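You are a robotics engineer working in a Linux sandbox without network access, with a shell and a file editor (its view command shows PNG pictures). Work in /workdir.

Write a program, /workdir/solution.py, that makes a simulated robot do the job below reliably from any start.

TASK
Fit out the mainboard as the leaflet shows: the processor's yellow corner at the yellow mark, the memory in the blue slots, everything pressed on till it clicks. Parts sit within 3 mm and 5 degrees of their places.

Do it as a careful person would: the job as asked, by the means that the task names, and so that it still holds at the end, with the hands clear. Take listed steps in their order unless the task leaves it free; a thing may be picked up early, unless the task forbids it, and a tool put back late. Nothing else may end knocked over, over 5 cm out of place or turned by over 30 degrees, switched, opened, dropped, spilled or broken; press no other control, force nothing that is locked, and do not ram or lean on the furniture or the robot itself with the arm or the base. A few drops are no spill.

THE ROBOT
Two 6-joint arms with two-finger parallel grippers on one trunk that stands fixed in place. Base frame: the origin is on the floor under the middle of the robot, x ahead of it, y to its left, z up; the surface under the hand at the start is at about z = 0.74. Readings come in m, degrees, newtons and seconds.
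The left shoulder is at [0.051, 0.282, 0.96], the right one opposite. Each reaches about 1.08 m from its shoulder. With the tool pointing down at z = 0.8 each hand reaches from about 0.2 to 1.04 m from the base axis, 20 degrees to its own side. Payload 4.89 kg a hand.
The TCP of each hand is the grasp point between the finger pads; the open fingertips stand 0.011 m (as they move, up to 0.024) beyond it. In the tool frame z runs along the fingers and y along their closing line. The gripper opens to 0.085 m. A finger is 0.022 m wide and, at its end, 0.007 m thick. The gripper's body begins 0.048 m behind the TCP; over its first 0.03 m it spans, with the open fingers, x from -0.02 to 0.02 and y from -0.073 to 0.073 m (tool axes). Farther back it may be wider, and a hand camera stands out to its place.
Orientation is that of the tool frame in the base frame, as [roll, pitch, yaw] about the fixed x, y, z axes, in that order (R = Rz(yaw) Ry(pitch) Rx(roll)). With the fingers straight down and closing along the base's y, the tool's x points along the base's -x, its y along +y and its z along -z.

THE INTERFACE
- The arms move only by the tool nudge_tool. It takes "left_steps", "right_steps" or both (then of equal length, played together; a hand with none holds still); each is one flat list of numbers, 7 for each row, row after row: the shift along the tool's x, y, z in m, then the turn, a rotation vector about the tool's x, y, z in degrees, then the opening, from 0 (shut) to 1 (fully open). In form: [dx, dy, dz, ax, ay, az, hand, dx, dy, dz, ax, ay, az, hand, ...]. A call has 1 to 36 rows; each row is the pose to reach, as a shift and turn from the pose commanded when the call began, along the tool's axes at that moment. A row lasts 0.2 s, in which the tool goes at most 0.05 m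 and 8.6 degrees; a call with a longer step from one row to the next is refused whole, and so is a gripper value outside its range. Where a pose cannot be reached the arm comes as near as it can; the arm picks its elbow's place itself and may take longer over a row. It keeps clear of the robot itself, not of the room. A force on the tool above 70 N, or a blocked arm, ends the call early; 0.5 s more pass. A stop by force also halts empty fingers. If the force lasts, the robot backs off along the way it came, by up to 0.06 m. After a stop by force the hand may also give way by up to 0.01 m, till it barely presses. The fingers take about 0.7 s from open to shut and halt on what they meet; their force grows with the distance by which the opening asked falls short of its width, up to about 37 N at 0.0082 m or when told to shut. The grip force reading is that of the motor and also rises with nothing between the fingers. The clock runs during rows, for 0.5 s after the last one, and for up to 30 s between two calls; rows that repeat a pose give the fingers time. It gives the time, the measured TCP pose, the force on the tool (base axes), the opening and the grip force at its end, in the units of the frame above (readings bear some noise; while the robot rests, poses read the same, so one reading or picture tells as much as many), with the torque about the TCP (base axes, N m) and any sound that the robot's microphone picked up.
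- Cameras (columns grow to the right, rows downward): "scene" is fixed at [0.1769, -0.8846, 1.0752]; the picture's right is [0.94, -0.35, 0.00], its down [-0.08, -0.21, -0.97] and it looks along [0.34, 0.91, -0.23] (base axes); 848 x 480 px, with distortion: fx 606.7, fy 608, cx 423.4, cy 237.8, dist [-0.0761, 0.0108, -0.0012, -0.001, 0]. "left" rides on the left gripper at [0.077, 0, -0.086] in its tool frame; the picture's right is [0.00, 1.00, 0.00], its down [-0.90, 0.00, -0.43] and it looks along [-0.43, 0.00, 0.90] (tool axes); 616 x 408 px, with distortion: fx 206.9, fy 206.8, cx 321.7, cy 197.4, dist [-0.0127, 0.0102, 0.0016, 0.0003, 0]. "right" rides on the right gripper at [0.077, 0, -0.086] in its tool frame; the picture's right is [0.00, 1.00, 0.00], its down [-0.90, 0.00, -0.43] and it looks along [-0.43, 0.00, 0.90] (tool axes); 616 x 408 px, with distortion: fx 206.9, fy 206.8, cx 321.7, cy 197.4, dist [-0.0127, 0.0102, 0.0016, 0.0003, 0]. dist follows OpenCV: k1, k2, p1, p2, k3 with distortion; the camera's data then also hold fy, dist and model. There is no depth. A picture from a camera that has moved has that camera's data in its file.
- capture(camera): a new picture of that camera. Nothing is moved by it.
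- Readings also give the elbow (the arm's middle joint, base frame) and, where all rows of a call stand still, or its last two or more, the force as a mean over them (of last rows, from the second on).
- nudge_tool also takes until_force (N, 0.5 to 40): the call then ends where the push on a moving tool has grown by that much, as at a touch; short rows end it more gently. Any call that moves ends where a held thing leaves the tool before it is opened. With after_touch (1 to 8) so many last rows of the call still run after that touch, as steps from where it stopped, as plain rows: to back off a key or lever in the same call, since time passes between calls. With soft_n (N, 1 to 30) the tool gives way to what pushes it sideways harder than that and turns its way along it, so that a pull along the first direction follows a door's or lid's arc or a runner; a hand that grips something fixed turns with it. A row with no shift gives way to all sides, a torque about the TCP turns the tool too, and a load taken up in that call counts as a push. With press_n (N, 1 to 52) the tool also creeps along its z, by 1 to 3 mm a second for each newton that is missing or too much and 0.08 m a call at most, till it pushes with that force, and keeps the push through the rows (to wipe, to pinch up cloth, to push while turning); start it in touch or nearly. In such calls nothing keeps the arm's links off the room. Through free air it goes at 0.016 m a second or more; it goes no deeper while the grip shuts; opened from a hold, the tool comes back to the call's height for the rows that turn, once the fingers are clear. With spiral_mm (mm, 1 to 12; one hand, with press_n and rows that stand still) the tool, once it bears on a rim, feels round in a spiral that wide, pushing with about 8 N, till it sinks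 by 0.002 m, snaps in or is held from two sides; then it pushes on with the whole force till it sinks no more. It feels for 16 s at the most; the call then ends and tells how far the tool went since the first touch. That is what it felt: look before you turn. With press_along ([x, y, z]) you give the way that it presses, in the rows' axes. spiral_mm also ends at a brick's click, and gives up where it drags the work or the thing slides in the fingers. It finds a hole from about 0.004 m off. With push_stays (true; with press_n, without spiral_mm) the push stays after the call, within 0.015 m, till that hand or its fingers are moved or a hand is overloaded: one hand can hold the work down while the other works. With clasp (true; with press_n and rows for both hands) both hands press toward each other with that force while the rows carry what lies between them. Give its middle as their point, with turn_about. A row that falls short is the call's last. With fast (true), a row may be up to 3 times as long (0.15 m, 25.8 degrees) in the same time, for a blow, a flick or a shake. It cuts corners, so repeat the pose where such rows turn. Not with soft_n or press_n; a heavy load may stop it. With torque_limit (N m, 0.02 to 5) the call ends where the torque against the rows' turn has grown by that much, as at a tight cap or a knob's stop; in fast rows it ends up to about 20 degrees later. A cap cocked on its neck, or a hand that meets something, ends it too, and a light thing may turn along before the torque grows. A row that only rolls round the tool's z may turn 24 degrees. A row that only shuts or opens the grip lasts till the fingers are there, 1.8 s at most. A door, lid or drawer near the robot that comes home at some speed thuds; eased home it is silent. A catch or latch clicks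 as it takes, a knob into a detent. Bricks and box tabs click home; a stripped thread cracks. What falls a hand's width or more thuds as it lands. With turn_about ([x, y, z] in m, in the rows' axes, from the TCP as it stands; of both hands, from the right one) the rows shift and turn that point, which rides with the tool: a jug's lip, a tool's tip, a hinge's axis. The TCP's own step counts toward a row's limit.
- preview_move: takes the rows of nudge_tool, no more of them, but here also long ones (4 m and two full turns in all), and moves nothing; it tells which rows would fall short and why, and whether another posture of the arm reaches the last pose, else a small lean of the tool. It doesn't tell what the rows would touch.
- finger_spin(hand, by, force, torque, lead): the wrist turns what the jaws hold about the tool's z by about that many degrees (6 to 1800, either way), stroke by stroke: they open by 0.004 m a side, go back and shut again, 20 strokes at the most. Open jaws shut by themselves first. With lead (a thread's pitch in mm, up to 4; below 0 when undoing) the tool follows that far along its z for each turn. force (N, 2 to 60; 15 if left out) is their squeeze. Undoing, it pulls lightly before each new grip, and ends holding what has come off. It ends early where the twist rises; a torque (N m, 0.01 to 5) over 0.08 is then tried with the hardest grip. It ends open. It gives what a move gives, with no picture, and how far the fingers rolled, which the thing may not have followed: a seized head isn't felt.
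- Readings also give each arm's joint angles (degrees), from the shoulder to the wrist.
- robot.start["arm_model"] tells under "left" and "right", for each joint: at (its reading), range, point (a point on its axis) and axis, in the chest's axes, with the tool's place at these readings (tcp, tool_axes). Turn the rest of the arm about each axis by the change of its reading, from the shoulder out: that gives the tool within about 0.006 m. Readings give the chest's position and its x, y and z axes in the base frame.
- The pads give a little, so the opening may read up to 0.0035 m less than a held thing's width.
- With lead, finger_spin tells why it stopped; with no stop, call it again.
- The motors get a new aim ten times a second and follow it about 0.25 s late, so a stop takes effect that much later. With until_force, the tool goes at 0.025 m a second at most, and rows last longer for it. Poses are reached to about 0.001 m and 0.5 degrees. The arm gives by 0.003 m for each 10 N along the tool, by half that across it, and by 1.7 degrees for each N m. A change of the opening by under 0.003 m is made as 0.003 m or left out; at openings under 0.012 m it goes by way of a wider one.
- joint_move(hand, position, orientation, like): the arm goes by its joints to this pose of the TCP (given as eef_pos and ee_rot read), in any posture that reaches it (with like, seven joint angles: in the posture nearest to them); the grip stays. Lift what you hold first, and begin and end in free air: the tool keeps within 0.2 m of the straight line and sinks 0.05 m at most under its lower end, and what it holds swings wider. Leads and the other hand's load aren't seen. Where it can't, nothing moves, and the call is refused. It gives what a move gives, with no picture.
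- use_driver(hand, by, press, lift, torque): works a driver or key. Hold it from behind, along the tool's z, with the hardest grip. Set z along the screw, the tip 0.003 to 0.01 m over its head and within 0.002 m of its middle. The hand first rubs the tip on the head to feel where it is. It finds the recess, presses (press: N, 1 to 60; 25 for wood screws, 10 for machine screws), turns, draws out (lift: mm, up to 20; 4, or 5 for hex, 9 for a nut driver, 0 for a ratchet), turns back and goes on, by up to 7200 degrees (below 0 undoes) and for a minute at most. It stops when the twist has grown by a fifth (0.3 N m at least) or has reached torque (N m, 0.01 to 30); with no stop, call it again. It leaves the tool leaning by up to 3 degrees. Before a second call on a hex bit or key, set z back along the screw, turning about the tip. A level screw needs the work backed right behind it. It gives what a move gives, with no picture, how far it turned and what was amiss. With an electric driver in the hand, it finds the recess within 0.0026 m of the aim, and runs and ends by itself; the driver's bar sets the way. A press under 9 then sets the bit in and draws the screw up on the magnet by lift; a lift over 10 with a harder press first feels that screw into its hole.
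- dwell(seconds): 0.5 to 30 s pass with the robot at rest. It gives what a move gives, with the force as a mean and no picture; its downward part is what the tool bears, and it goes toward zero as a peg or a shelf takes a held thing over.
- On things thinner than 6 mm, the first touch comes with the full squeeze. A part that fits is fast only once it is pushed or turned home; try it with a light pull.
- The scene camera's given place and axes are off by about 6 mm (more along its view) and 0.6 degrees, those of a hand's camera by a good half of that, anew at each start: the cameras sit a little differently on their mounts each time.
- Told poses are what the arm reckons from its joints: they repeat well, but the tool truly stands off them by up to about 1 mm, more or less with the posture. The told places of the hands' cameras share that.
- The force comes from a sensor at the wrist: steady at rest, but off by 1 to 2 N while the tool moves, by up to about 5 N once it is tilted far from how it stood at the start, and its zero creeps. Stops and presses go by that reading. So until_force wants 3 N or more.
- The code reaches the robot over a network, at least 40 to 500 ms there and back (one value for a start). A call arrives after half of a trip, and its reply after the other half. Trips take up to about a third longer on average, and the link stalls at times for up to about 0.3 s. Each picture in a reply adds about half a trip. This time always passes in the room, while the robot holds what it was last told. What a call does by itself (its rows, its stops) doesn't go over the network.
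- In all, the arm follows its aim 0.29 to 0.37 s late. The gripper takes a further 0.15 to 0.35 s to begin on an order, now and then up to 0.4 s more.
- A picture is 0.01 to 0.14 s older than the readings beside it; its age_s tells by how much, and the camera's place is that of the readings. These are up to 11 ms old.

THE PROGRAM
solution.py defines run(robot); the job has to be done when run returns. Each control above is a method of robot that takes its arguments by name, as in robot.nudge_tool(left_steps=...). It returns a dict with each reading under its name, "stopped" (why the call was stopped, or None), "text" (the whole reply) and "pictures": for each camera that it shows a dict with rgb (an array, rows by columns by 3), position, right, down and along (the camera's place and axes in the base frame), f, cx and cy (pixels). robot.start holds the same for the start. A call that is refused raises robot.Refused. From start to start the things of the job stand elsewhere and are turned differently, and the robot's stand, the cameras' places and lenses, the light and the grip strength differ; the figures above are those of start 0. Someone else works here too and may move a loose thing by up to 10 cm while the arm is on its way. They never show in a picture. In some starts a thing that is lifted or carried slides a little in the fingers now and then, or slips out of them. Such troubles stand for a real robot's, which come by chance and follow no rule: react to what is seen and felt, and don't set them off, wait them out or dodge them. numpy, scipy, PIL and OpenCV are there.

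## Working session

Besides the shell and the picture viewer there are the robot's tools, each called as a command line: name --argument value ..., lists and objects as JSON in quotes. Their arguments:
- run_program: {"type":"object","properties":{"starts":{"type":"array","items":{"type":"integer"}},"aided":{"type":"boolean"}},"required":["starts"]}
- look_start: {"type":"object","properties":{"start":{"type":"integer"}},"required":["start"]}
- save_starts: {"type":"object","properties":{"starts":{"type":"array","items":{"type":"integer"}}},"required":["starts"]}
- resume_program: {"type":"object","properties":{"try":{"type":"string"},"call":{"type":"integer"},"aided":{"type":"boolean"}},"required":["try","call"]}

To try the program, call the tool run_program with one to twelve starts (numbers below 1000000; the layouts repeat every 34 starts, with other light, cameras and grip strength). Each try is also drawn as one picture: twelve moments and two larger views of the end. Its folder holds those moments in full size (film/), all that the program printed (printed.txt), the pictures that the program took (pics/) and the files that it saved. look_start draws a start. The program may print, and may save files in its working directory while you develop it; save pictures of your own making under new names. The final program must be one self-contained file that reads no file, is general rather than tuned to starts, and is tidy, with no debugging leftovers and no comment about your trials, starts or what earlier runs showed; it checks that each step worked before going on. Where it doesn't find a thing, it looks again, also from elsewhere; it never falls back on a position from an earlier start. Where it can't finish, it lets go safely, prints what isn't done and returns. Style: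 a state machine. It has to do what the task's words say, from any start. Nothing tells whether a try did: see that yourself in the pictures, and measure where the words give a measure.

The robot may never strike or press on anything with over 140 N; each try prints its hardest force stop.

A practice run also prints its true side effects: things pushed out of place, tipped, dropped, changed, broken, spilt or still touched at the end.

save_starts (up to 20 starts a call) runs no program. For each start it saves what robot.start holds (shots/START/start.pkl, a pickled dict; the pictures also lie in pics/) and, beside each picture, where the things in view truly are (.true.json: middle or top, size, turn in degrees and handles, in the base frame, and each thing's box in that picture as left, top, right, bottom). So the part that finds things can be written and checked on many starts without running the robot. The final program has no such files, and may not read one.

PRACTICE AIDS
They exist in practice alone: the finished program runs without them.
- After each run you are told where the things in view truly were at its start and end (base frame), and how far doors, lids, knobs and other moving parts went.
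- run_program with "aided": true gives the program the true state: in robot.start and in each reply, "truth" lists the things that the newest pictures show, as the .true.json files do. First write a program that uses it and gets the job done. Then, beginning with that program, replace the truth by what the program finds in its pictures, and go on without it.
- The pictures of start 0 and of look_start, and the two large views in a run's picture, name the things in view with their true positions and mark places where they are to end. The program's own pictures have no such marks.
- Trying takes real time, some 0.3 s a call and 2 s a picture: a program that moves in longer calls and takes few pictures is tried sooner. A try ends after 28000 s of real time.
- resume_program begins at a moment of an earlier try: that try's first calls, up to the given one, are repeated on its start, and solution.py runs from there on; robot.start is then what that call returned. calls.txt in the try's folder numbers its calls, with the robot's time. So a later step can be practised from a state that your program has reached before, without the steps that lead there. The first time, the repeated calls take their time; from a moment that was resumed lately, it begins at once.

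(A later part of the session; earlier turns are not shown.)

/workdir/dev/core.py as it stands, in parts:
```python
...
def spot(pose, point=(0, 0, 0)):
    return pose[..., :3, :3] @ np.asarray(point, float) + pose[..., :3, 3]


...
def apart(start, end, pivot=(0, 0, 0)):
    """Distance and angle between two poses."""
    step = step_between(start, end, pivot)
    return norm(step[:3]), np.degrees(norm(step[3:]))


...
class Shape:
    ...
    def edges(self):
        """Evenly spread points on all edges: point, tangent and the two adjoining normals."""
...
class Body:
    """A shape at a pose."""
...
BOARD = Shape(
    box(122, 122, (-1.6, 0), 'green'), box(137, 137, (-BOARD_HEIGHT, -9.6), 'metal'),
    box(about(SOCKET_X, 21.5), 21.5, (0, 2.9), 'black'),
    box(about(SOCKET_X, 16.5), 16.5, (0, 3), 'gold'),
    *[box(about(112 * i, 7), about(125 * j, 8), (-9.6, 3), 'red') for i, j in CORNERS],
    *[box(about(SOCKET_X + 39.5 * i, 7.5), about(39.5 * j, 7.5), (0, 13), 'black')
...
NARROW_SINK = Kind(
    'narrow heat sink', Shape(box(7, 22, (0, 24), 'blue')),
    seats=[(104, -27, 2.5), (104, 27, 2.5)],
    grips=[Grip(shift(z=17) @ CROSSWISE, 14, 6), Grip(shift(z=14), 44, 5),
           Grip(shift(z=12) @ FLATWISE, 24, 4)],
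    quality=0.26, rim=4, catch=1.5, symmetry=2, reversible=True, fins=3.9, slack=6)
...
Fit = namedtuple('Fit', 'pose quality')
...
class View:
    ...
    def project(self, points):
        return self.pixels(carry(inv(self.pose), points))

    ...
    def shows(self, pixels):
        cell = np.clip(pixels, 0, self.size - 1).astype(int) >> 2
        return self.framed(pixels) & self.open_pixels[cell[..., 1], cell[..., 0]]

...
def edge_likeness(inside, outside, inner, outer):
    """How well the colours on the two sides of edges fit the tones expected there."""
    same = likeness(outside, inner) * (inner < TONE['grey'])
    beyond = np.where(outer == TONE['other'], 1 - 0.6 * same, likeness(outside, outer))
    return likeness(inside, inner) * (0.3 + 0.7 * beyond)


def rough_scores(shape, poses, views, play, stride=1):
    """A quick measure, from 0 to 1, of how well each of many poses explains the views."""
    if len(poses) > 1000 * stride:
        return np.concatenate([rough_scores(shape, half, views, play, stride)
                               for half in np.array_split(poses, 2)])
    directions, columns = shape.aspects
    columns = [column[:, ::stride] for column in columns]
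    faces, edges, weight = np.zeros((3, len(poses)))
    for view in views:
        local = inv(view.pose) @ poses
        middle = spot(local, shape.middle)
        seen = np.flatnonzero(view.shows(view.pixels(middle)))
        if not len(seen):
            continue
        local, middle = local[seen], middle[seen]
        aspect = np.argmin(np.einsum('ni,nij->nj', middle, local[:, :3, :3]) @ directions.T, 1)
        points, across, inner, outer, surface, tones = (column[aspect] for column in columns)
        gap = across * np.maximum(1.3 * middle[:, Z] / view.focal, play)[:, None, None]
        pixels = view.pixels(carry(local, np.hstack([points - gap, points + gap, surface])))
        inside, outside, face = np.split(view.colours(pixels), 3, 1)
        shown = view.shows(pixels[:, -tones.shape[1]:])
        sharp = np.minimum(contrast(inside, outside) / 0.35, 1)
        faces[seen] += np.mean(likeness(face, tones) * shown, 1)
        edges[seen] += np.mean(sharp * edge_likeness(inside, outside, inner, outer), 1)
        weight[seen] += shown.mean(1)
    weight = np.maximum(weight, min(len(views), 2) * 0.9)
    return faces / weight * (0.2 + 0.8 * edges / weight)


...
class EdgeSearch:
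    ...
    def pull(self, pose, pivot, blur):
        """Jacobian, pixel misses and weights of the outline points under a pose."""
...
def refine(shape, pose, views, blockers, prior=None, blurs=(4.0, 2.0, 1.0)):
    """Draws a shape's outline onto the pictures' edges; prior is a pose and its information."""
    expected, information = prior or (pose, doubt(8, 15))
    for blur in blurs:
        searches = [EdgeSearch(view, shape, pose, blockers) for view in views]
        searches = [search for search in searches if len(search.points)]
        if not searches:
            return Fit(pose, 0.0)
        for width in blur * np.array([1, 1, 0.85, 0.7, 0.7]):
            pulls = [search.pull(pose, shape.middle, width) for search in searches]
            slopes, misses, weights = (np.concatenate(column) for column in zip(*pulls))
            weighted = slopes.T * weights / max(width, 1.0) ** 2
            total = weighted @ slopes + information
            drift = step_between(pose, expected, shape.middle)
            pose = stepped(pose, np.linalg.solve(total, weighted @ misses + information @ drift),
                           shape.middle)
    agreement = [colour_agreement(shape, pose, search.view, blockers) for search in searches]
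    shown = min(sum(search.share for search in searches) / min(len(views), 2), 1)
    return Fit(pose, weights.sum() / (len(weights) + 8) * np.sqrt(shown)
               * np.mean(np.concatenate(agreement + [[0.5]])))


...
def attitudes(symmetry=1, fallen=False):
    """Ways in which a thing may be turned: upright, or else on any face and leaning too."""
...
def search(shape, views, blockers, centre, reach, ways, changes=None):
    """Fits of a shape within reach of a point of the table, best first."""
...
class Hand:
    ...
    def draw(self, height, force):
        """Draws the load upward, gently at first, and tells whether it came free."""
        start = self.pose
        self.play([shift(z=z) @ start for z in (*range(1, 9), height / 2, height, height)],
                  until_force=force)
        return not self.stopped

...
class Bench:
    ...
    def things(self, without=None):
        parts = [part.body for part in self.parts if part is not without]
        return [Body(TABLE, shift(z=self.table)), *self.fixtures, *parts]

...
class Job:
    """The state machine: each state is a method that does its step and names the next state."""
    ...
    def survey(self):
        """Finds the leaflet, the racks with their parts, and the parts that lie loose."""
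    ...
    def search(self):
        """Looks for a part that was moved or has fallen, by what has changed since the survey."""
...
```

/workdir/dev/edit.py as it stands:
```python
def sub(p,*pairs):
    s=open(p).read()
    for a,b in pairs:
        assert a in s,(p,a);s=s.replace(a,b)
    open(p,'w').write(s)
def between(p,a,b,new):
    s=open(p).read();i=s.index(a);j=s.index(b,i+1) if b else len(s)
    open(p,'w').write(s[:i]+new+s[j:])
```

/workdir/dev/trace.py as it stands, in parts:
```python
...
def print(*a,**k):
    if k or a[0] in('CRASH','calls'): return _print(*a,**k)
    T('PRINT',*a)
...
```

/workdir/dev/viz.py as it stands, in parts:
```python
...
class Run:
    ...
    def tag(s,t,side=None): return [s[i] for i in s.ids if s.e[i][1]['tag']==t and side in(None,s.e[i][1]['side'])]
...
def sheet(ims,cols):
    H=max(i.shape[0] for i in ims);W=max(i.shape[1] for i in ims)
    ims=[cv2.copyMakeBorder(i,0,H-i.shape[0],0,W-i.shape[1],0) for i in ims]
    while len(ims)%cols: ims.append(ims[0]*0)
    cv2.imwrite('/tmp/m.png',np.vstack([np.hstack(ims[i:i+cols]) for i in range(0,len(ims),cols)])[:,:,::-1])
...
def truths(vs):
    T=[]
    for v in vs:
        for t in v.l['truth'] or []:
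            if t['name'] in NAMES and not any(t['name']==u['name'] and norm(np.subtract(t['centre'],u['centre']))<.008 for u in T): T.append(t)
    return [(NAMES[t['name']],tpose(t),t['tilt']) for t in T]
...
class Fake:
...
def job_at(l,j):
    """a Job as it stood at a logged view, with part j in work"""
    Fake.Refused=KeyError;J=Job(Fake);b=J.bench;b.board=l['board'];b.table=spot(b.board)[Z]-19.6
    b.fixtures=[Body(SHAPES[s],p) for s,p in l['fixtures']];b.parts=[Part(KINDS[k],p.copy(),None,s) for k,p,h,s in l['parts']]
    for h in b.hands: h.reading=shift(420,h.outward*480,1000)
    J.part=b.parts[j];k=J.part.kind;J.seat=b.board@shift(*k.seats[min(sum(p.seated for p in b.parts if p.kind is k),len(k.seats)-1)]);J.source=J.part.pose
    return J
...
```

```bash
cd /workdir/dev; grep search ../runs/018_start66/trace.txt | head -11 | tail -3; ./py <<'EOF'
ims=[]
for d,c,fp in (('018_start66',(634,282,752),(-231,-158)),('018_start61',(770,284,752),(-233,450))):
    R=Run(d);S=R.tag('survey');c=np.array(c,float)
    l=[R.e[i][1] for i in R.ids if R.e[i][1]['tag']=='locate'][0];fp=spot(l['board'],(*fp,-8));j=idx(l,NARROW_SINK,fp);J=job_at(l,j)
    t0=time.time();F=search(NARROW_SINK.shape,S[-12:],J.bench.things(J.part),spot(l['board'],(0,0,-19.6)),(350,480),attitudes(2))
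    print(d,len(S),'%.0fs'%(time.time()-t0),*['%s%.2f'%(spot(inv(l['board'])@f.pose)[:2].round(),f.quality) for f in F])
    for p,n in ((c,4),(fp,2)):
        V=sorted([v for v in S if v.shows(v.project(p[None]))[0]],key=lambda v:norm(v.eye-p))[:n]
        ims+=[draw(v,[],p,70,200) for v in V]+[np.zeros((200,200,3),np.uint8)]*(n-len(V))
sheet(ims,6)
EOF
```

```text
  63    120    search [-115.6 -336.6 -21.8 y56.6 t0.2] q0.57
  63    120    search [-160.7 -146.6 -20.5 y73.4 t0.0] q0.57
  63    120    search [-231.4 -158.4 -18.5 y-0.2 t0.7] q0.36
018_start66 12 4s [-231. -158.]0.36 [-231. -107.]0.36 [-231. -120.]0.36 [-231. -141.]0.35 [-231. -168.]0.35 [-231. -155.]0.35 [-231. -122.]0.35 [-231. -107.]0.34 [-231. -172.]0.34 [-231. -114.]0.34 [-231. -171.]0.34 [-232.  446.]0.33 [-232.  446.]0.33 [-232.  424.]0.33 [-231. -323.]0.32 [-232.  275.]0.32 [-232.  463.]0.31 [-232.  462.]0.31 [-246. -159.]0.21 [-246. -159.]0.21 [-246. -114.]0.21 [-246. -103.]0.21 [-181. -442.]0.20 [-246. -180.]0.19 [-246. -179.]0.19 [-246. -134.]0.16 [-240. -151.]0.15 [-245. -124.]0.09 [-245. -180.]0.01 [-244. -139.]0.01
018_start61 12 4s [-233.  458.]0.37 [-233.  458.]0.37 [-233.  460.]0.37 [-233.  460.]0.37 [-233.  460.]0.36 [-233.  464.]0.36 [-233.  432.]0.36 [-233.  433.]0.35 [-233.  433.]0.35 [-233.  470.]0.35 [-233.  431.]0.35 [-233.  417.]0.34 [-233.  277.]0.31 [-233.  260.]0.30 [-233.  245.]0.30 [-181. -443.]0.27 [-248.  453.]0.23 [-248.  475.]0.22 [ -32. -426.]0.22 [-248.  452.]0.22 [-248.  453.]0.22 [-248.  456.]0.22 [-248.  475.]0.21 [-248.  417.]0.21 [-248.  417.]0.20 [-246.  426.]0.03 [-244.  464.]0.03 [-248.  439.]0.02 [-220.  453.]0.01 [-220.  450.]0.00
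```

View /tmp/m.png

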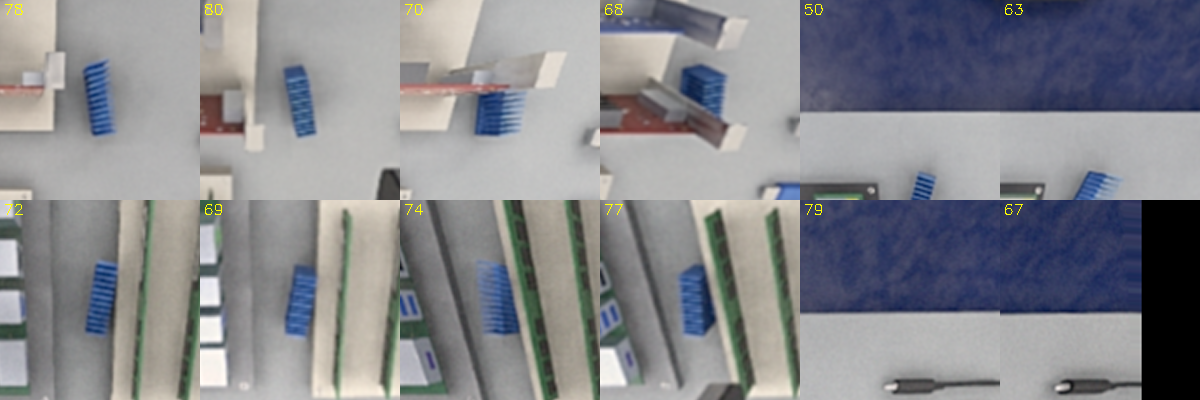

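```bash
cd /workdir/dev; python3 - <<'EOF'
from edit import *
p='src/c1_vision.py'
sub(p,("def rough_scores(",'''def all_round(weights, normals):
    """Weights of outline points, summed up and marked down if they lie to one side only."""
    total = weights.sum(-1)
    lean = np.einsum('...i,...ij->...j', weights, normals) / (total[..., None] + 1e-6) - normals.mean(-2)
    return total * (1 - 0.7 * np.minimum(np.sum(lean ** 2, -1), 1))


def rough_scores('''),
("""        edges[seen] += np.mean(sharp * edge_likeness(inside, outside, inner, outer), 1)
""","""        edges[seen] += all_round(sharp * edge_likeness(inside, outside, inner, outer),
                                 across @ local[:, :2, :3].transpose(0, 2, 1)) / inner.shape[1]
"""),
("""    return Fit(pose, weights.sum() / (len(weights) + 8) * np.sqrt(shown)""","""    support = sum(all_round(pull[2], search.normals) for pull, search in zip(pulls, searches))
    return Fit(pose, support / (len(weights) + 8) * np.sqrt(shown)"""))
EOF
cat > sv.py <<'EOF'
# survey replay on logged views: python3 sv.py k n
import sys
from viz import *
import core
D=[d for d in sorted(glob.glob('/workdir/runs/0*')) if os.path.exists(d+'/trace.txt') and os.path.exists(d+'/log.pkl') and os.path.basename(d)[:3]>=sys.argv[3]]
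D=list({d.split('start')[-1]:d for d in D}.values())
_s=core.search;Q=[]
def s(sh,*a,**k):
    F=_s(sh,*a,**k);o=[f for f in F if apart(f.pose,F[0].pose,sh.middle)[0]>25];Q.append('%.0f/%.0f'%(100*F[0].quality if F else 0,100*o[0].quality if o else 0));return F
core.search=s
for d in D[int(sys.argv[1])::int(sys.argv[2])]:
    R=Run(os.path.basename(d));S=R.tag('survey')[:12]
    if len(S)<12: continue
    l=S[0].l;Fake.Refused=KeyError;J=Job(Fake);b=J.bench;b.board=l['board'];b.table=spot(b.board)[Z]-19.6;b.fixtures=[Body(BOARD,b.board)]
    J.overview=lambda o:S;Q.clear();t=time.time()
    F=_s(BOARD,R.tag('find_board')[:2],[],(600,0,740),350,attitudes())
    try: J.survey()
    except Setback as e: Q.append('MISSING')
    T=truths(S);bad=[(p.kind.name,spot(inv(b.board),p.middle).round()) for p in b.parts if p.kind.stands and not p.kind.sunken and min([norm(spot(P,k.shape.middle)-p.middle) for k,P,_ in T if k is p.kind]+[99])>6]
    print(R.name,'%.0fs B%.0f'%(time.time()-t,100*F[0].quality),*Q[:11],bad or '',flush=True)
EOF
python3 build.py; export OMP_NUM_THREADS=1 OPENBLAS_NUM_THREADS=1; (timeout 570 python3 sv.py 0 2 013 > /tmp/a.txt 2>&1 & timeout 570 python3 sv.py 1 2 013 > /tmp/b.txt 2>&1; wait); cat /tmp/a.txt /tmp/b.txt
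```

```text
7 78s B27 54/28 46/5 45/28 68/49 61/14 59/13 71/11 73/7 56/47 47/15 [('square heat sink', array([ 153., -291.,  -11.])), ('narrow heat sink', array([-170.,   36.,   -8.]))]
0 75s B28 55/23 46/8 48/30 67/50 34/13 63/12 62/9 42/5 72/36 36/21 [('square heat sink', array([-172., -347.,  -11.])), ('narrow heat sink', array([-194.,  -10.,   -8.]))]
13 77s B42 51/27 45/8 47/30 66/50 38/12 62/14 64/8 52/6 57/56 56/16 [('square heat sink', array([ -85., -274.,  -11.]))]
18 79s B22 54/21 49/9 46/29 67/49 35/16 60/15 63/14 46/6 56/50 50/18 [('square heat sink', array([-134., -343.,  -11.]))]
35 79s B28 52/26 44/8 43/27 60/44 37/15 54/14 43/17 49/5 74/39 39/18 [('square heat sink', array([-135., -363.,  -11.]))]
55 77s B34 48/29 49/8 44/28 64/46 35/11 60/15 62/8 50/5 61/60 60/19 [('square heat sink', array([-173.,  -98.,  -11.])), ('narrow heat sink', array([-168.,  120.,   -8.]))]
61 84s B38 49/26 46/8 43/29 65/49 58/18 58/11 59/14 60/5 53/45 45/16 [('square heat sink', array([ 210., -364.,  -11.]))]
2 76s B42 54/34 47/8 46/29 69/49 57/14 61/18 63/17 45/5 69/37 37/16 [('square heat sink', array([-102., -366.,  -11.])), ('narrow heat sink', array([-169.,  -30.,   -8.]))]
3 76s B34 51/26 47/8 46/29 60/44 36/14 54/12 53/10 34/4 65/54 54/13 [('square heat sink', array([-136., -350.,  -11.]))]
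8 76s B39 53/41 48/8 49/31 65/46 38/14 61/25 60/8 67/4 63/56 56/16 [('square heat sink', array([ 140., -208.,  -11.])), ('narrow heat sink', array([ -96., -355.,   -8.]))]
11 83s B32 54/25 48/9 49/32 72/49 51/15 62/23 63/10 54/5 65/50 50/16 [('square heat sink', array([-101., -327.,  -11.]))]
17 82s B38 53/24 48/8 52/32 70/14 37/15 66/24 62/10 43/6 66/57 57/15 [('square heat sink', array([-129., -331.,  -11.])), ('narrow heat sink', array([-180., -107.,   -8.]))]
23 83s B36 54/31 46/8 52/32 68/50 44/14 67/25 59/18 46/4 71/66 66/15 [('square heat sink', array([  -1., -378.,  -11.])), ('narrow heat sink', array([-144., -116.,   -8.]))]
49 81s B38 48/23 41/8 42/10 65/47 41/14 56/19 57/12 45/5 58/41 41/15 [('square heat sink', array([-174.,  -72.,  -11.])), ('narrow heat sink', array([-147., -327.,   -8.]))]
```

```bash
cd /workdir; ls; ls dev dev/src; wc -l dev/src/*.py
```

```text
dev
pics
runs
shots
solution.py
start0
dev:
I.npy
Z.npy
_tmp.py
ba.pkl
ba.py
base0.py
build.py
cal6.py
core.py
crop.py
edit.py
ev.py
ev1.py
ev2.py
ev3.py
frame.py
geo.py
harness.py
hts.py
marks.npy
marks.py
mk
mock.py
mont.py
py
q.py
quick.py
r5l.pkl
r6.pkl
r7l.pkl
rg
rk.py
sab.py
sh
side.py
slips.py
src
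st.py
sv.py
sweep.py
t_err.py
t_model.py
t_phys.py
t_survey.py
tab.py
tr
trace.py
viz.py

dev/src:
a_geometry.py
b1_models.py
b2_marks.py
c1_vision.py
c2_search.py
d_hand.py
e_board.py
f_bench.py
g_plan.py
h_job.py
   339 dev/src/a_geometry.py
   210 dev/src/b1_models.py
    22 dev/src/b2_marks.py
   260 dev/src/c1_vision.py
   239 dev/src/c2_search.py
   200 dev/src/d_hand.py
    64 dev/src/e_board.py
   112 dev/src/f_bench.py
   187 dev/src/g_plan.py
   504 dev/src/h_job.py
  2137 total
```

```bash
cd /workdir/dev/src; cat h_job.py
```

```text
# ---------------------------------------------------------------------------------- the job

TOUCH, NUDGE, PULL = 5, 9, 30    # newtons
PRESSES, PUSHES = (14, 21, 28), (22, 34)    # newtons, with a part in the fingers and under them
# Hand poses over the board (the left hand's; the right's are mirrored): place, roll, pitch, yaw.
CALIBRATION_POSES = [(30, 0, 90, 20, 0, 0), (20, 30, 75, 0, 0, 60), (10, 0, 80, 0, 0, 0),
                     (20, -30, 75, 0, 0, -60), (0, 0, 90, 0, -20, 0), (30, -10, 85, -30, 0, 0)]
SURVEY_PLACES = [(-133, 130), (7, 150), (127, 150), (127, 320), (7, 320), (-133, 320)]
BENCH_REACH = (350, 480)    # how far from the board things are looked for
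# Where around its seat a part that does not go in is tried.
FEELERS = [(0, 0), (0.9, 0), (-0.9, 0), (0, 0.9), (0, -0.9)]
RESTING = doubt((8, 8, 0.25), (0.2, 0.2, 15))


class State(Enum):
    FIND_BOARD = auto()
    CALIBRATE = auto()
    SURVEY = auto()
    CHOOSE = auto()
    LOCATE = auto()
    SEARCH = auto()
    PICK = auto()
    SLIDE_OUT = auto()
    MEASURE = auto()
    SET_DOWN = auto()
    LAY_DOWN = auto()
    HAND_OVER = auto()
    INSERT = auto()
    PUSH_HOME = auto()
    RECOVER = auto()
    FINISH = auto()
    DONE = auto()


class Job:
    """The state machine: each state is a method that does its step and names the next state."""

    PATIENCE = 12    # setbacks that are borne on one part

    def __init__(self, robot):
        self.troubles = (Setback, robot.Refused)
        self.bench = Bench(robot)
        self.todo = [(kind, seat) for kind in KINDS for seat in kind.seats]
        self.part = self.seat = self.route = self.source = None
        self.first_views, self.origins, self.tried = [], {}, []
        self.setbacks = self.pushes = self.slides = 0

    def run(self):
        state = State.FIND_BOARD
        while state is not State.DONE:
            try:
                state = getattr(self, state.name.lower())()
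            except self.troubles as trouble:
                print(f'{self.part.kind.name if self.part else "survey"}, {state.name}: {trouble}')
                self.setbacks += 1
                state = State.RECOVER if self.setbacks <= self.PATIENCE else State.FINISH

    # -- getting to know the bench

    def find_board(self):
        bench, views = self.bench, []
        for hand in bench.hands:
            hand.move(shift(z=max(1070 - spot(hand.pose)[Z], 0)) @ hand.pose)
        for x, y in ((520, 230), (680, 200), (420, 160), (600, 330)):
            for hand in bench.hands:
                hand.move(shift(x + 15 * self.setbacks, hand.outward * y, 1070))
            views = views[-2:] + [hand.look() for hand in bench.hands]
            fits = search(BOARD, views, [], (600, 0, bench.table), 350, attitudes())
            if fits and fits[0].quality > 0.13:
                bench.board = levelled(fits[0].pose)
                bench.fixtures, bench.parts = [Body(BOARD, bench.board)], []
                return State.CALIBRATE
        raise Setback('the mainboard is not in sight')

    def calibrate(self):
        """Measures each camera's mount on the board, and ties both arms to the board."""
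        bench = self.bench
        for hand in bench.hands:
            bench.rest(hand.other)
            views = []
            for pose in np.multiply(CALIBRATION_POSES, [1, hand.outward] * 3):
                pose = bench.board @ shift(*pose[:3]) @ turn('xyz', pose[3:])
                bench.travel(hand, bench.viewpoint(hand, pose))
                views.append(hand.look())
            mount, board = calibrate(views, bench.board)
            if hand is bench.hands[0]:
                bench.board = board
            hand.mount, hand.frame = hand.mount @ mount, bench.board @ inv(board) @ hand.frame
        bench.table = spot(bench.board)[Z] - BOARD_HEIGHT
        bench.fixtures = [Body(BOARD, bench.board)]
        return State.SURVEY

    def overview(self, offset=(0, 0, 0)):
        """Pictures of the whole bench."""
        bench, views = self.bench, []
        for hand in bench.hands[::-1]:
            bench.rest(hand.other)
            hand.opening = SPAN
            for x, y in SURVEY_PLACES:
                pose = bench.board @ shift(x, hand.outward * y, 185) @ shift(*offset)
                bench.travel(hand, bench.viewpoint(hand, pose))
                views.append(hand.look())
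        return views

    def survey(self):
        """Finds the leaflet, the racks with their parts, and the parts that lie loose."""
        racked = {kind for rack in RACKS for kind, _ in rack.stock}
        missing = [LEAFLET, *RACKS[::-1], *(kind for kind, _ in self.todo if kind not in racked)]
        for offset in ((0, 0, 0), (-50, 60, -20), (-25, -60, 30)):
            views = self.overview(offset)
            self.first_views = self.first_views if any(offset) else views
            missing = [thing for thing in missing if not self.discover(thing, views)]
            if not missing:
                self.origins = {part: part.body for part in self.bench.parts}
                return State.CHOOSE
        raise Setback('some things are not in sight')

    def discover(self, thing, views):
        bench = self.bench
        centre = spot(bench.board, (0, 0, -BOARD_HEIGHT))
        reach, ways, least = BENCH_REACH, attitudes(), 0.23
        if thing is LEAFLET:
            shape, centre, reach = LEAFLET_FOOT, centre + [270, 0, 0], (140, 350)
            ways = [way for way in ways if abs(yaw_of(way)) < 40]
        elif thing in RACKS:
            shape = thing.stocked
        else:
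            shape, least = thing.shape, thing.quality
            ways = attitudes(max(thing.symmetry, thing.lookalikes))
        fits = search(shape, views, bench.things(), centre, reach, ways)
        if not fits or fits[0].quality < least:
            return False
        pose = shift(*spot(fits[0].pose)[:2], bench.table) @ turn('z', yaw_of(fits[0].pose))
        if thing is LEAFLET:
            bench.fixtures.append(Body(LEAFLET, pose))
        elif thing in RACKS:
            bench.fixtures.append(Body(thing.shape, pose))
            bench.parts += [Part(kind, pose @ shift(*place)) for kind, place in thing.stock]
        else:
            bench.parts.append(Part(thing, right_way_round(thing, pose, views, bench.things())))
        return True

    # -- finding the next part

    def choose(self):
        if not self.todo:
            return State.FINISH
        kind, place = self.todo[0]
        self.seat = self.bench.board @ shift(*place)
        self.part = min((part for part in self.bench.parts if part.kind is kind and not part.seated),
                        key=lambda part: norm(part.middle - spot(self.seat)))
        self.source, self.tried = self.part.pose, []
        self.setbacks = self.pushes = self.slides = 0
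        return State.LOCATE

    def locate(self):
        """Takes a close look at the part where it is thought to be."""
        part, kind = self.part, self.part.kind
        fit = self.inspect(part.pose)
        miss = apart(fit.pose, part.pose, kind.shape.middle)[0]
        undisturbed = miss < 4 and not self.setbacks
        if miss > 14 or fit.quality < kind.quality * (0.7 if undisturbed else 1):
            return State.SEARCH
        return self.found_at(fit.pose)

    def search(self):
        """Looks for a part that was moved or has fallen, by what has changed since the survey."""
        bench, kind = self.bench, self.part.kind
        gone = [body for part, body in self.origins.items() if part.seated or part is self.part]
        known = [body for body in gone if spot(body.pose)[Z] > bench.table + 10]
        known += [part.body for part in bench.parts if part.seated]
        changes = Changes(self.first_views, self.overview(), bench.table + 12, bench.things(self.part),
                          gone, known)
        best = Fit(None, 0)
        for guess in self.guesses(changes):
            fit = self.inspect(guess)
            plain = kind.stands and tilt_of(fit.pose) < 3 and fit.quality > 1.3 * kind.quality
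            best = max(best, fit if plain else changes.weighed(kind.shape, fit), key=quality)
            if best.quality > kind.quality:
                break
        if best.quality < 0.6 * kind.quality:
            raise Setback('it is not in sight')
        return self.found_at(best.pose)

    def guesses(self, changes):
        """Poses that a lost part may have: where something is new, along its way, or anywhere."""
        bench, part, kind = self.bench, self.part, self.part.kind
        centre = spot(bench.board, (0, 0, -BOARD_HEIGHT))

        def finds(views, place, reach, fallen=True):
            fits = search(kind.shape, views, bench.things(part), (*place[:2], bench.table), reach,
                          attitudes(max(kind.symmetry, kind.lookalikes), fallen), fallen and changes)
            return [fit.pose for fit in fits[:1] if fit.quality > 0.55 * kind.quality]

        for place in changes.places(lattice(BENCH_REACH, 4) + centre, 4 + self.setbacks):
            yield from finds(self.look_around(place), place, 30 + kind.shape.radius)
        for place in (part.middle, spot(self.source), spot(bench.board, (SOCKET_X, 0, 15))):
            views = self.look_around(place, 90, 140 - 5 * self.setbacks)
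            yield from finds(views, place, 60)
            yield from finds(views, place, 140)
        yield from finds(changes.views, centre, BENCH_REACH, fallen=not kind.stands)

    def found_at(self, pose):
        self.part.pose = pose
        return State.PUSH_HOME if self.at_seat() and self.pushes < 3 else State.PICK

    def inspect(self, guess):
        """The part's pose near a guess, from close pictures."""
        kind = self.part.kind
        views = self.look_around(spot(guess, kind.shape.middle))
        fit = self.fit_at(guess, views)
        return Fit(right_way_round(kind, fit.pose, views, self.bench.things(self.part)), fit.quality)

    def look_around(self, point, spread=55, height=85):
        """Pictures of a place from three sides, by the nearer hand."""
        bench, views = self.bench, []
        hand = bench.nearer_hand(point)
        bench.rest(hand.other)
        hand.opening = SPAN
        for x, y in (40 + spread / 2, spread), (40 + spread / 2, -spread), (50 - spread, 0):
            bench.travel(hand, bench.viewpoint(hand, shift(*point + [x, hand.outward * y, height])))
            views.append(hand.look())
        return views

    def fit_at(self, guess, views):
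        """Fits the part near a guess; as resting flat unless the pictures clearly say no."""
        shape, others = self.part.kind.shape, self.bench.things(self.part)
        free = refine(shape, guess, views, others)
        beside = shift(*step_between(guess, free.pose, shape.middle)[:2]) @ guess
        starts = [bedded(shape, pose, others) for pose in (guess, beside, free.pose)]
        fits = [refine(shape, pose, views, others, (pose, RESTING)) for pose in starts] + [free]
        return fits[np.argmax(np.multiply([fit.quality for fit in fits], (1.3, 1.3, 1.15, 1)))]

    def seat_for(self, pose):
        """The seat, turned so as to be nearest to a pose of the part."""
        return min(self.seat @ self.part.kind.turns, key=lambda seat: apart(seat, pose)[1])

    def at_seat(self):
        """Whether the part is so close to its seat that it can be pressed home from there."""
        part, seat = self.part, self.seat_for(self.part.pose)
        offset, play = spot(part.pose) - spot(seat), 6 if part.kind.sunken else 2.5
        return (norm(offset[:2]) < play and offset[Z] < part.kind.catch + 2
                and apart(seat, part.pose)[1] < 2.5 * play)

    # -- taking it

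    def pick(self):
        part, bench = self.part, self.bench
        holds, nearer, at_seat = [], bench.nearer_hand(part.middle), self.at_seat()
        for hand, grasp in product(bench.hands, grasps_of(part.kind)):
            failures = sum(1.0 + 0.7 * np.allclose(grasp.hold[:3, :3], old.hold[:3, :3])
                           for old in self.tried[1:] if old.width == grasp.width)
            holds.append((hand, grasp._replace(cost=grasp.cost + failures + (hand is not nearer))))
        self.route = plan_route(bench, part, self.seat, holds)
        if not self.route:
            return State.SLIDE_OUT
        stand = self.route.start
        self.source = part.pose = stand.pose
        self.tried.append(stand.grasp)
        if len(self.tried) > self.PATIENCE:
            return State.FINISH
        bench.rest(stand.hand.other)
        self.aim(stand)
        self.seize(stand)
        if not stand.hand.draw(30, PULL):
            part.hand_to(None)
            if not at_seat:
                raise Setback('it does not come free')
            self.let_go(stand.hand, stand.opening)
            return self.tick_off()
        self.pushes = 0
        if not self.route.goal:
            return State.LAY_DOWN
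        return self.next_leg() if tilt_of(stand.pose) < 3 else State.MEASURE

    def slide_out(self):
        """Draws a part that the fingers cannot get around into the open, with their tips on its top."""
        part, bench = self.part, self.bench
        hand, offset = bench.nearer_hand(part.middle), ways_out(bench, part)[self.slides % 6]
        self.slides += 1
        bench.rest(hand.other)
        hand.grip(0)
        touch = pushing_pose(hand, part.body, part.kind.shape.middle, bench.things(part))
        bench.travel(hand, shift(z=30) @ touch)
        if hand.feel(36, TOUCH, slow=36):
            hand.rub(offset, depth=6)
        self.source = part.pose = shift(*offset) @ part.pose
        raise Setback('the fingers could not get around it')

    def aim(self, stand):
        """Brings the open hand before the part, and makes sure that the part is still there."""
        hand, part, others = stand.hand, self.part, self.bench.things(self.part)
        hand.opening = stand.opening
        self.bench.travel(hand, part.pose @ stand.grasp.hold @ shift(z=APPROACH))
        prior = part.pose, doubt((0.25, 0.5, 0.05), 0.1, hand.pose)
        fit = refine(part.kind.shape, part.pose, [hand.look()], others, prior, (2.0, 1.0))
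        if fit.quality < 0.4 * part.kind.quality and not part.holder and self.setbacks < 2:
            raise Setback('it is no longer where it was seen')
        if apart(fit.pose, part.pose)[0] < 2:
            part.pose = fit.pose
        hand.settle(part.pose @ stand.grasp.hold @ shift(z=APPROACH))

    def seize(self, stand):
        hand, grasp, kind = stand.hand, stand.grasp, self.part.kind
        target, scant = self.part.pose @ grasp.hold, grasp.scant and not self.part.holder
        if hand.feel(APPROACH + 6 * scant, TOUCH, -target[:3, Z], slow=14 + 6 * scant):
            if spot(inv(target) @ hand.pose)[Z] > 2.5:
                raise Setback('the fingers met something on their way')
            # The fingertips advance as they shut; around a thin part they are to brush the ground.
            advance = fingertip(grasp.width) - fingertip(stand.opening)
            hand.play([shift(z=-1.5 if scant else advance + 0.3) @ hand.pose] * 2)
        hand.grip(0)
        widths = [grip.width for grip in kind.grips] if kind.sunken else [grasp.width]
        if hand.width < 0.5 or not any(-2.2 < hand.width - width < 2.6 for width in widths):
            raise Setback(f'the fingers closed to {hand.width:.1f} mm instead of {grasp.width} mm')
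        self.part.hand_to(hand)

    def measure(self):
        """Holds the part over the board, where both cameras see how it sits in the fingers."""
        part, bench = self.part, self.bench
        hand, shape, side = part.holder, part.kind.shape, -part.holder.outward
        station = bench.board @ shift(-65, 0, 105)
        facing = turn('z', side * (35 if hand.width < 15 and shape.radius > 40 else 55))
        pose = station @ facing @ shift(*-spot(part.place, shape.middle))
        while not bench.is_free(hand, pose, pose, 12) and pose[Z, 3] < bench.table + 300:
            station, pose = shift(z=15) @ station, shift(z=15) @ pose
        bench.travel(hand, pose)
        hand.other.opening = 15
        bench.travel(hand.other, station @ shift(40, side * 100, -15) @ turn('x', -side * 40)
                     @ shift(z=fingertip(0)))
        views = [hand.look(), hand.other.look()]
        held = register(views[0], bench.board) @ hand.pose
        register(views[1], bench.board)
        bench.rest(hand.other)
        fit = fit_in_hand(shape, held, part.place, views)
        if fit.quality < 0.6 * part.kind.quality:
            return State.LAY_DOWN
        part.place = inv(held) @ right_way_round(part.kind, fit.pose, views, [])
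        return self.next_leg()

    def next_leg(self):
        """Plans on from the way in which the part now sits in the fingers."""
        part, hand = self.part, self.part.holder
        self.route = plan_route(self.bench, part, self.seat, [(hand, Grasp(inv(part.place), hand.width))])
        if not self.route.goal:
            return State.LAY_DOWN
        if self.route.final:
            return State.INSERT
        return State.HAND_OVER if self.route.taker else State.SET_DOWN

    # -- changing the grasp

    def set_down(self):
        goal = self.route.goal
        self.bench.travel(goal.hand, shift(z=45) @ goal.pose @ goal.grasp.hold)
        if not goal.hand.feel(53, TOUCH):
            raise Setback('it does not meet the table')
        self.let_go(goal.hand, goal.opening)
        self.source = self.part.pose = goal.pose
        return State.LOCATE

    def lay_down(self):
        """Puts whatever the hand holds on a bare spot of the table, whichever way up."""
        part, hand = self.part, self.part.holder
        self.bench.rest(hand.other)
        # A lying part is easiest to take up when its top points at the robot.
        heading = -np.degrees(np.arctan2(-part.place[Y, Z], 0.1 - part.place[X, Z]))
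        patch = free_patch(self.bench, part) @ turn('z', np.clip(heading, -110, 110))
        self.bench.travel(hand, shift(z=140) @ patch @ shift(*-spot(part.place, part.kind.shape.middle)[:2]))
        hand.move(shift(z=30 - fall_height(part.kind.shape, part.pose, self.bench.things(part))) @ hand.pose)
        hand.feel(50, TOUCH, slow=36)
        self.let_go(hand, hand.width + 14)
        self.source = part.pose
        return State.LOCATE

    def hand_over(self):
        giver, taker = self.route.goal, self.route.taker
        self.bench.travel(giver.hand, giver.pose @ giver.grasp.hold)
        taker.hand.opening = taker.opening
        self.bench.travel(taker.hand, self.part.pose @ taker.grasp.hold @ shift(z=2 * APPROACH))
        taker.hand.move(self.part.pose @ taker.grasp.hold @ shift(z=APPROACH))
        self.aim(taker)
        self.seize(taker)
        self.let_go(giver.hand, giver.opening, 2 * APPROACH)
        self.bench.rest(giver.hand)
        return State.MEASURE

    @staticmethod
    def let_go(hand, opening, distance=APPROACH):
        if hand.load:
            sunken = hand.load.kind.sunken
            hand.load.hand_to(None)
            if sunken:
                hand.grip(hand.width + 0.8)    # the pads guide it down
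        hand.grip(opening)
        hand.feel(distance, 20, hand.pose[:3, Z], slow=0)

    # -- fitting it

    def insert(self):
        """Lowers the part into its seat and, where the fingers have room, presses it home."""
        part, goal = self.part, self.route.goal
        hand, kind = goal.hand, part.kind
        seated = shift(z=-kind.catch) @ goal.pose
        self.bench.travel(hand, shift(z=kind.rim + 16) @ seated @ goal.grasp.hold)
        home = inv(register(hand.look(), self.bench.board)) @ seated @ goal.grasp.hold
        level, clicks = spot(home)[Z], hand.clicks
        for x, y in FEELERS if self.setbacks else FEELERS[:1]:
            hand.settle(shift(x, y, kind.rim + 9) @ home)
            if not hand.feel(kind.rim + 17, TOUCH if kind.sunken else NUDGE):
                raise Setback('it does not meet its seat')
            height = spot(hand.pose)[Z] - level
            if hand.clicks > clicks:
                break
            if height < kind.catch + 1.5:
                if kind.sunken:
                    hand.settle(shift(x, y, height + 0.6) @ home)
                    break
                if (hand.press(level, PRESSES if kind.clicks else PRESSES[:1])
                        or spot(hand.pose)[Z] - level < max(height - 2, 1)):
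                    break
            hand.move(shift(z=8) @ hand.pose)
        else:
            raise Setback(f'it stands {height:.1f} mm above its seat')
        self.let_go(hand, goal.opening)
        self.source = part.pose = seated
        return self.tick_off() if kind.clicks and hand.clicks > clicks else State.PUSH_HOME

    def push_home(self):
        """Presses the part on with the shut fingers; where no click is due, touch and sight decide."""
        part, bench, kind = self.part, self.bench, self.part.kind
        hand = min(bench.hands, key=lambda hand: norm(spot(hand.pose) - part.middle))
        seat, others = self.seat_for(part.pose), bench.things(part)
        offset = step_between(seat, part.pose, kind.shape.middle)[:2] * kind.sunken
        clicks, heights = hand.clicks, []
        self.pushes += 1
        bench.rest(hand.other)
        hand.grip(0)
        for x, y in kind.push_at:
            home = pushing_pose(hand, Body(kind.shape, seat), (x, y, 0), others)
            level = spot(home)[Z]
            bench.travel(hand, shift(*offset, kind.rim + 6) @ home)
            if hand.feel(kind.rim + 12, TOUCH) and kind.sunken and self.pushes > 1:
                hand.rub(-offset, self.pushes - 0.5)
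                hand.feel(8, TOUCH)
            if spot(hand.pose)[Z] - level < (kind.catch + 2 if kind.clicks else 1):
                hand.press(level, PUSHES if kind.clicks else PRESSES[-1:])
            heights.append(spot(hand.pose)[Z] - level)
            hand.move(shift(z=APPROACH) @ home)
            if kind.clicks and hand.clicks > clicks:
                return self.tick_off()
        view = hand.look()
        if kind.clicks and hand.clicks == clicks and not (kind.sunken and self.pushes > 2):
            raise Setback('it does not click')
        register(view, bench.board)
        distance, angle = apart(refine(kind.shape, seat, [view], others, (seat, RESTING)).pose, seat)
        if not -3 < max(heights) < 0.7 or distance > 2 or angle > 3:
            raise Setback(f'it is {max(heights):.1f} mm above and {distance:.1f} mm beside its place')
        return self.tick_off()

    def tick_off(self):
        self.part.pose, self.part.seated = self.seat_for(self.part.pose), True
        self.todo.pop(0)
        return State.CHOOSE

    # -- when things go wrong, and at the end

    def recover(self):
        """Frees the empty hands, and takes the part up again from wherever it is now."""
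        part = self.part
        for hand in self.bench.hands:
            if not hand.load and spot(hand.pose)[Z] < self.bench.table + 240:
                self.let_go(hand, max(hand.opening, hand.width + 5 * (hand.opening == 0)))
        if not part:
            return State.FIND_BOARD
        if part.holder:
            self.bench.rest(part.holder.other)
            part.holder.draw(25, PULL)
            return State.MEASURE
        if norm(step_between(part.pose, self.source)[:2]) < 3:
            part.pose = self.source
        else:
            drop = fall_height(part.kind.shape, part.pose, self.bench.things(part))
            part.pose = shift(z=-drop) @ part.pose
        return State.LOCATE

    def finish(self):
        """Lets go of what is still held, takes the hands clear and tells what is left undone."""
        for hand in sorted(self.bench.hands, key=lambda hand: bool(hand.load)):
            try:
                if hand.load:
                    self.lay_down()
                self.bench.rest(hand)
            except self.troubles as trouble:
                print(f'the {hand.side} hand stays where it is: {trouble}')
        if self.todo:
            print('not fitted:', ', '.join(kind.name for kind, _ in self.todo))
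        else:
            print('the mainboard is fitted out')
        return State.DONE


def run(robot):
    Job(robot).run()
```

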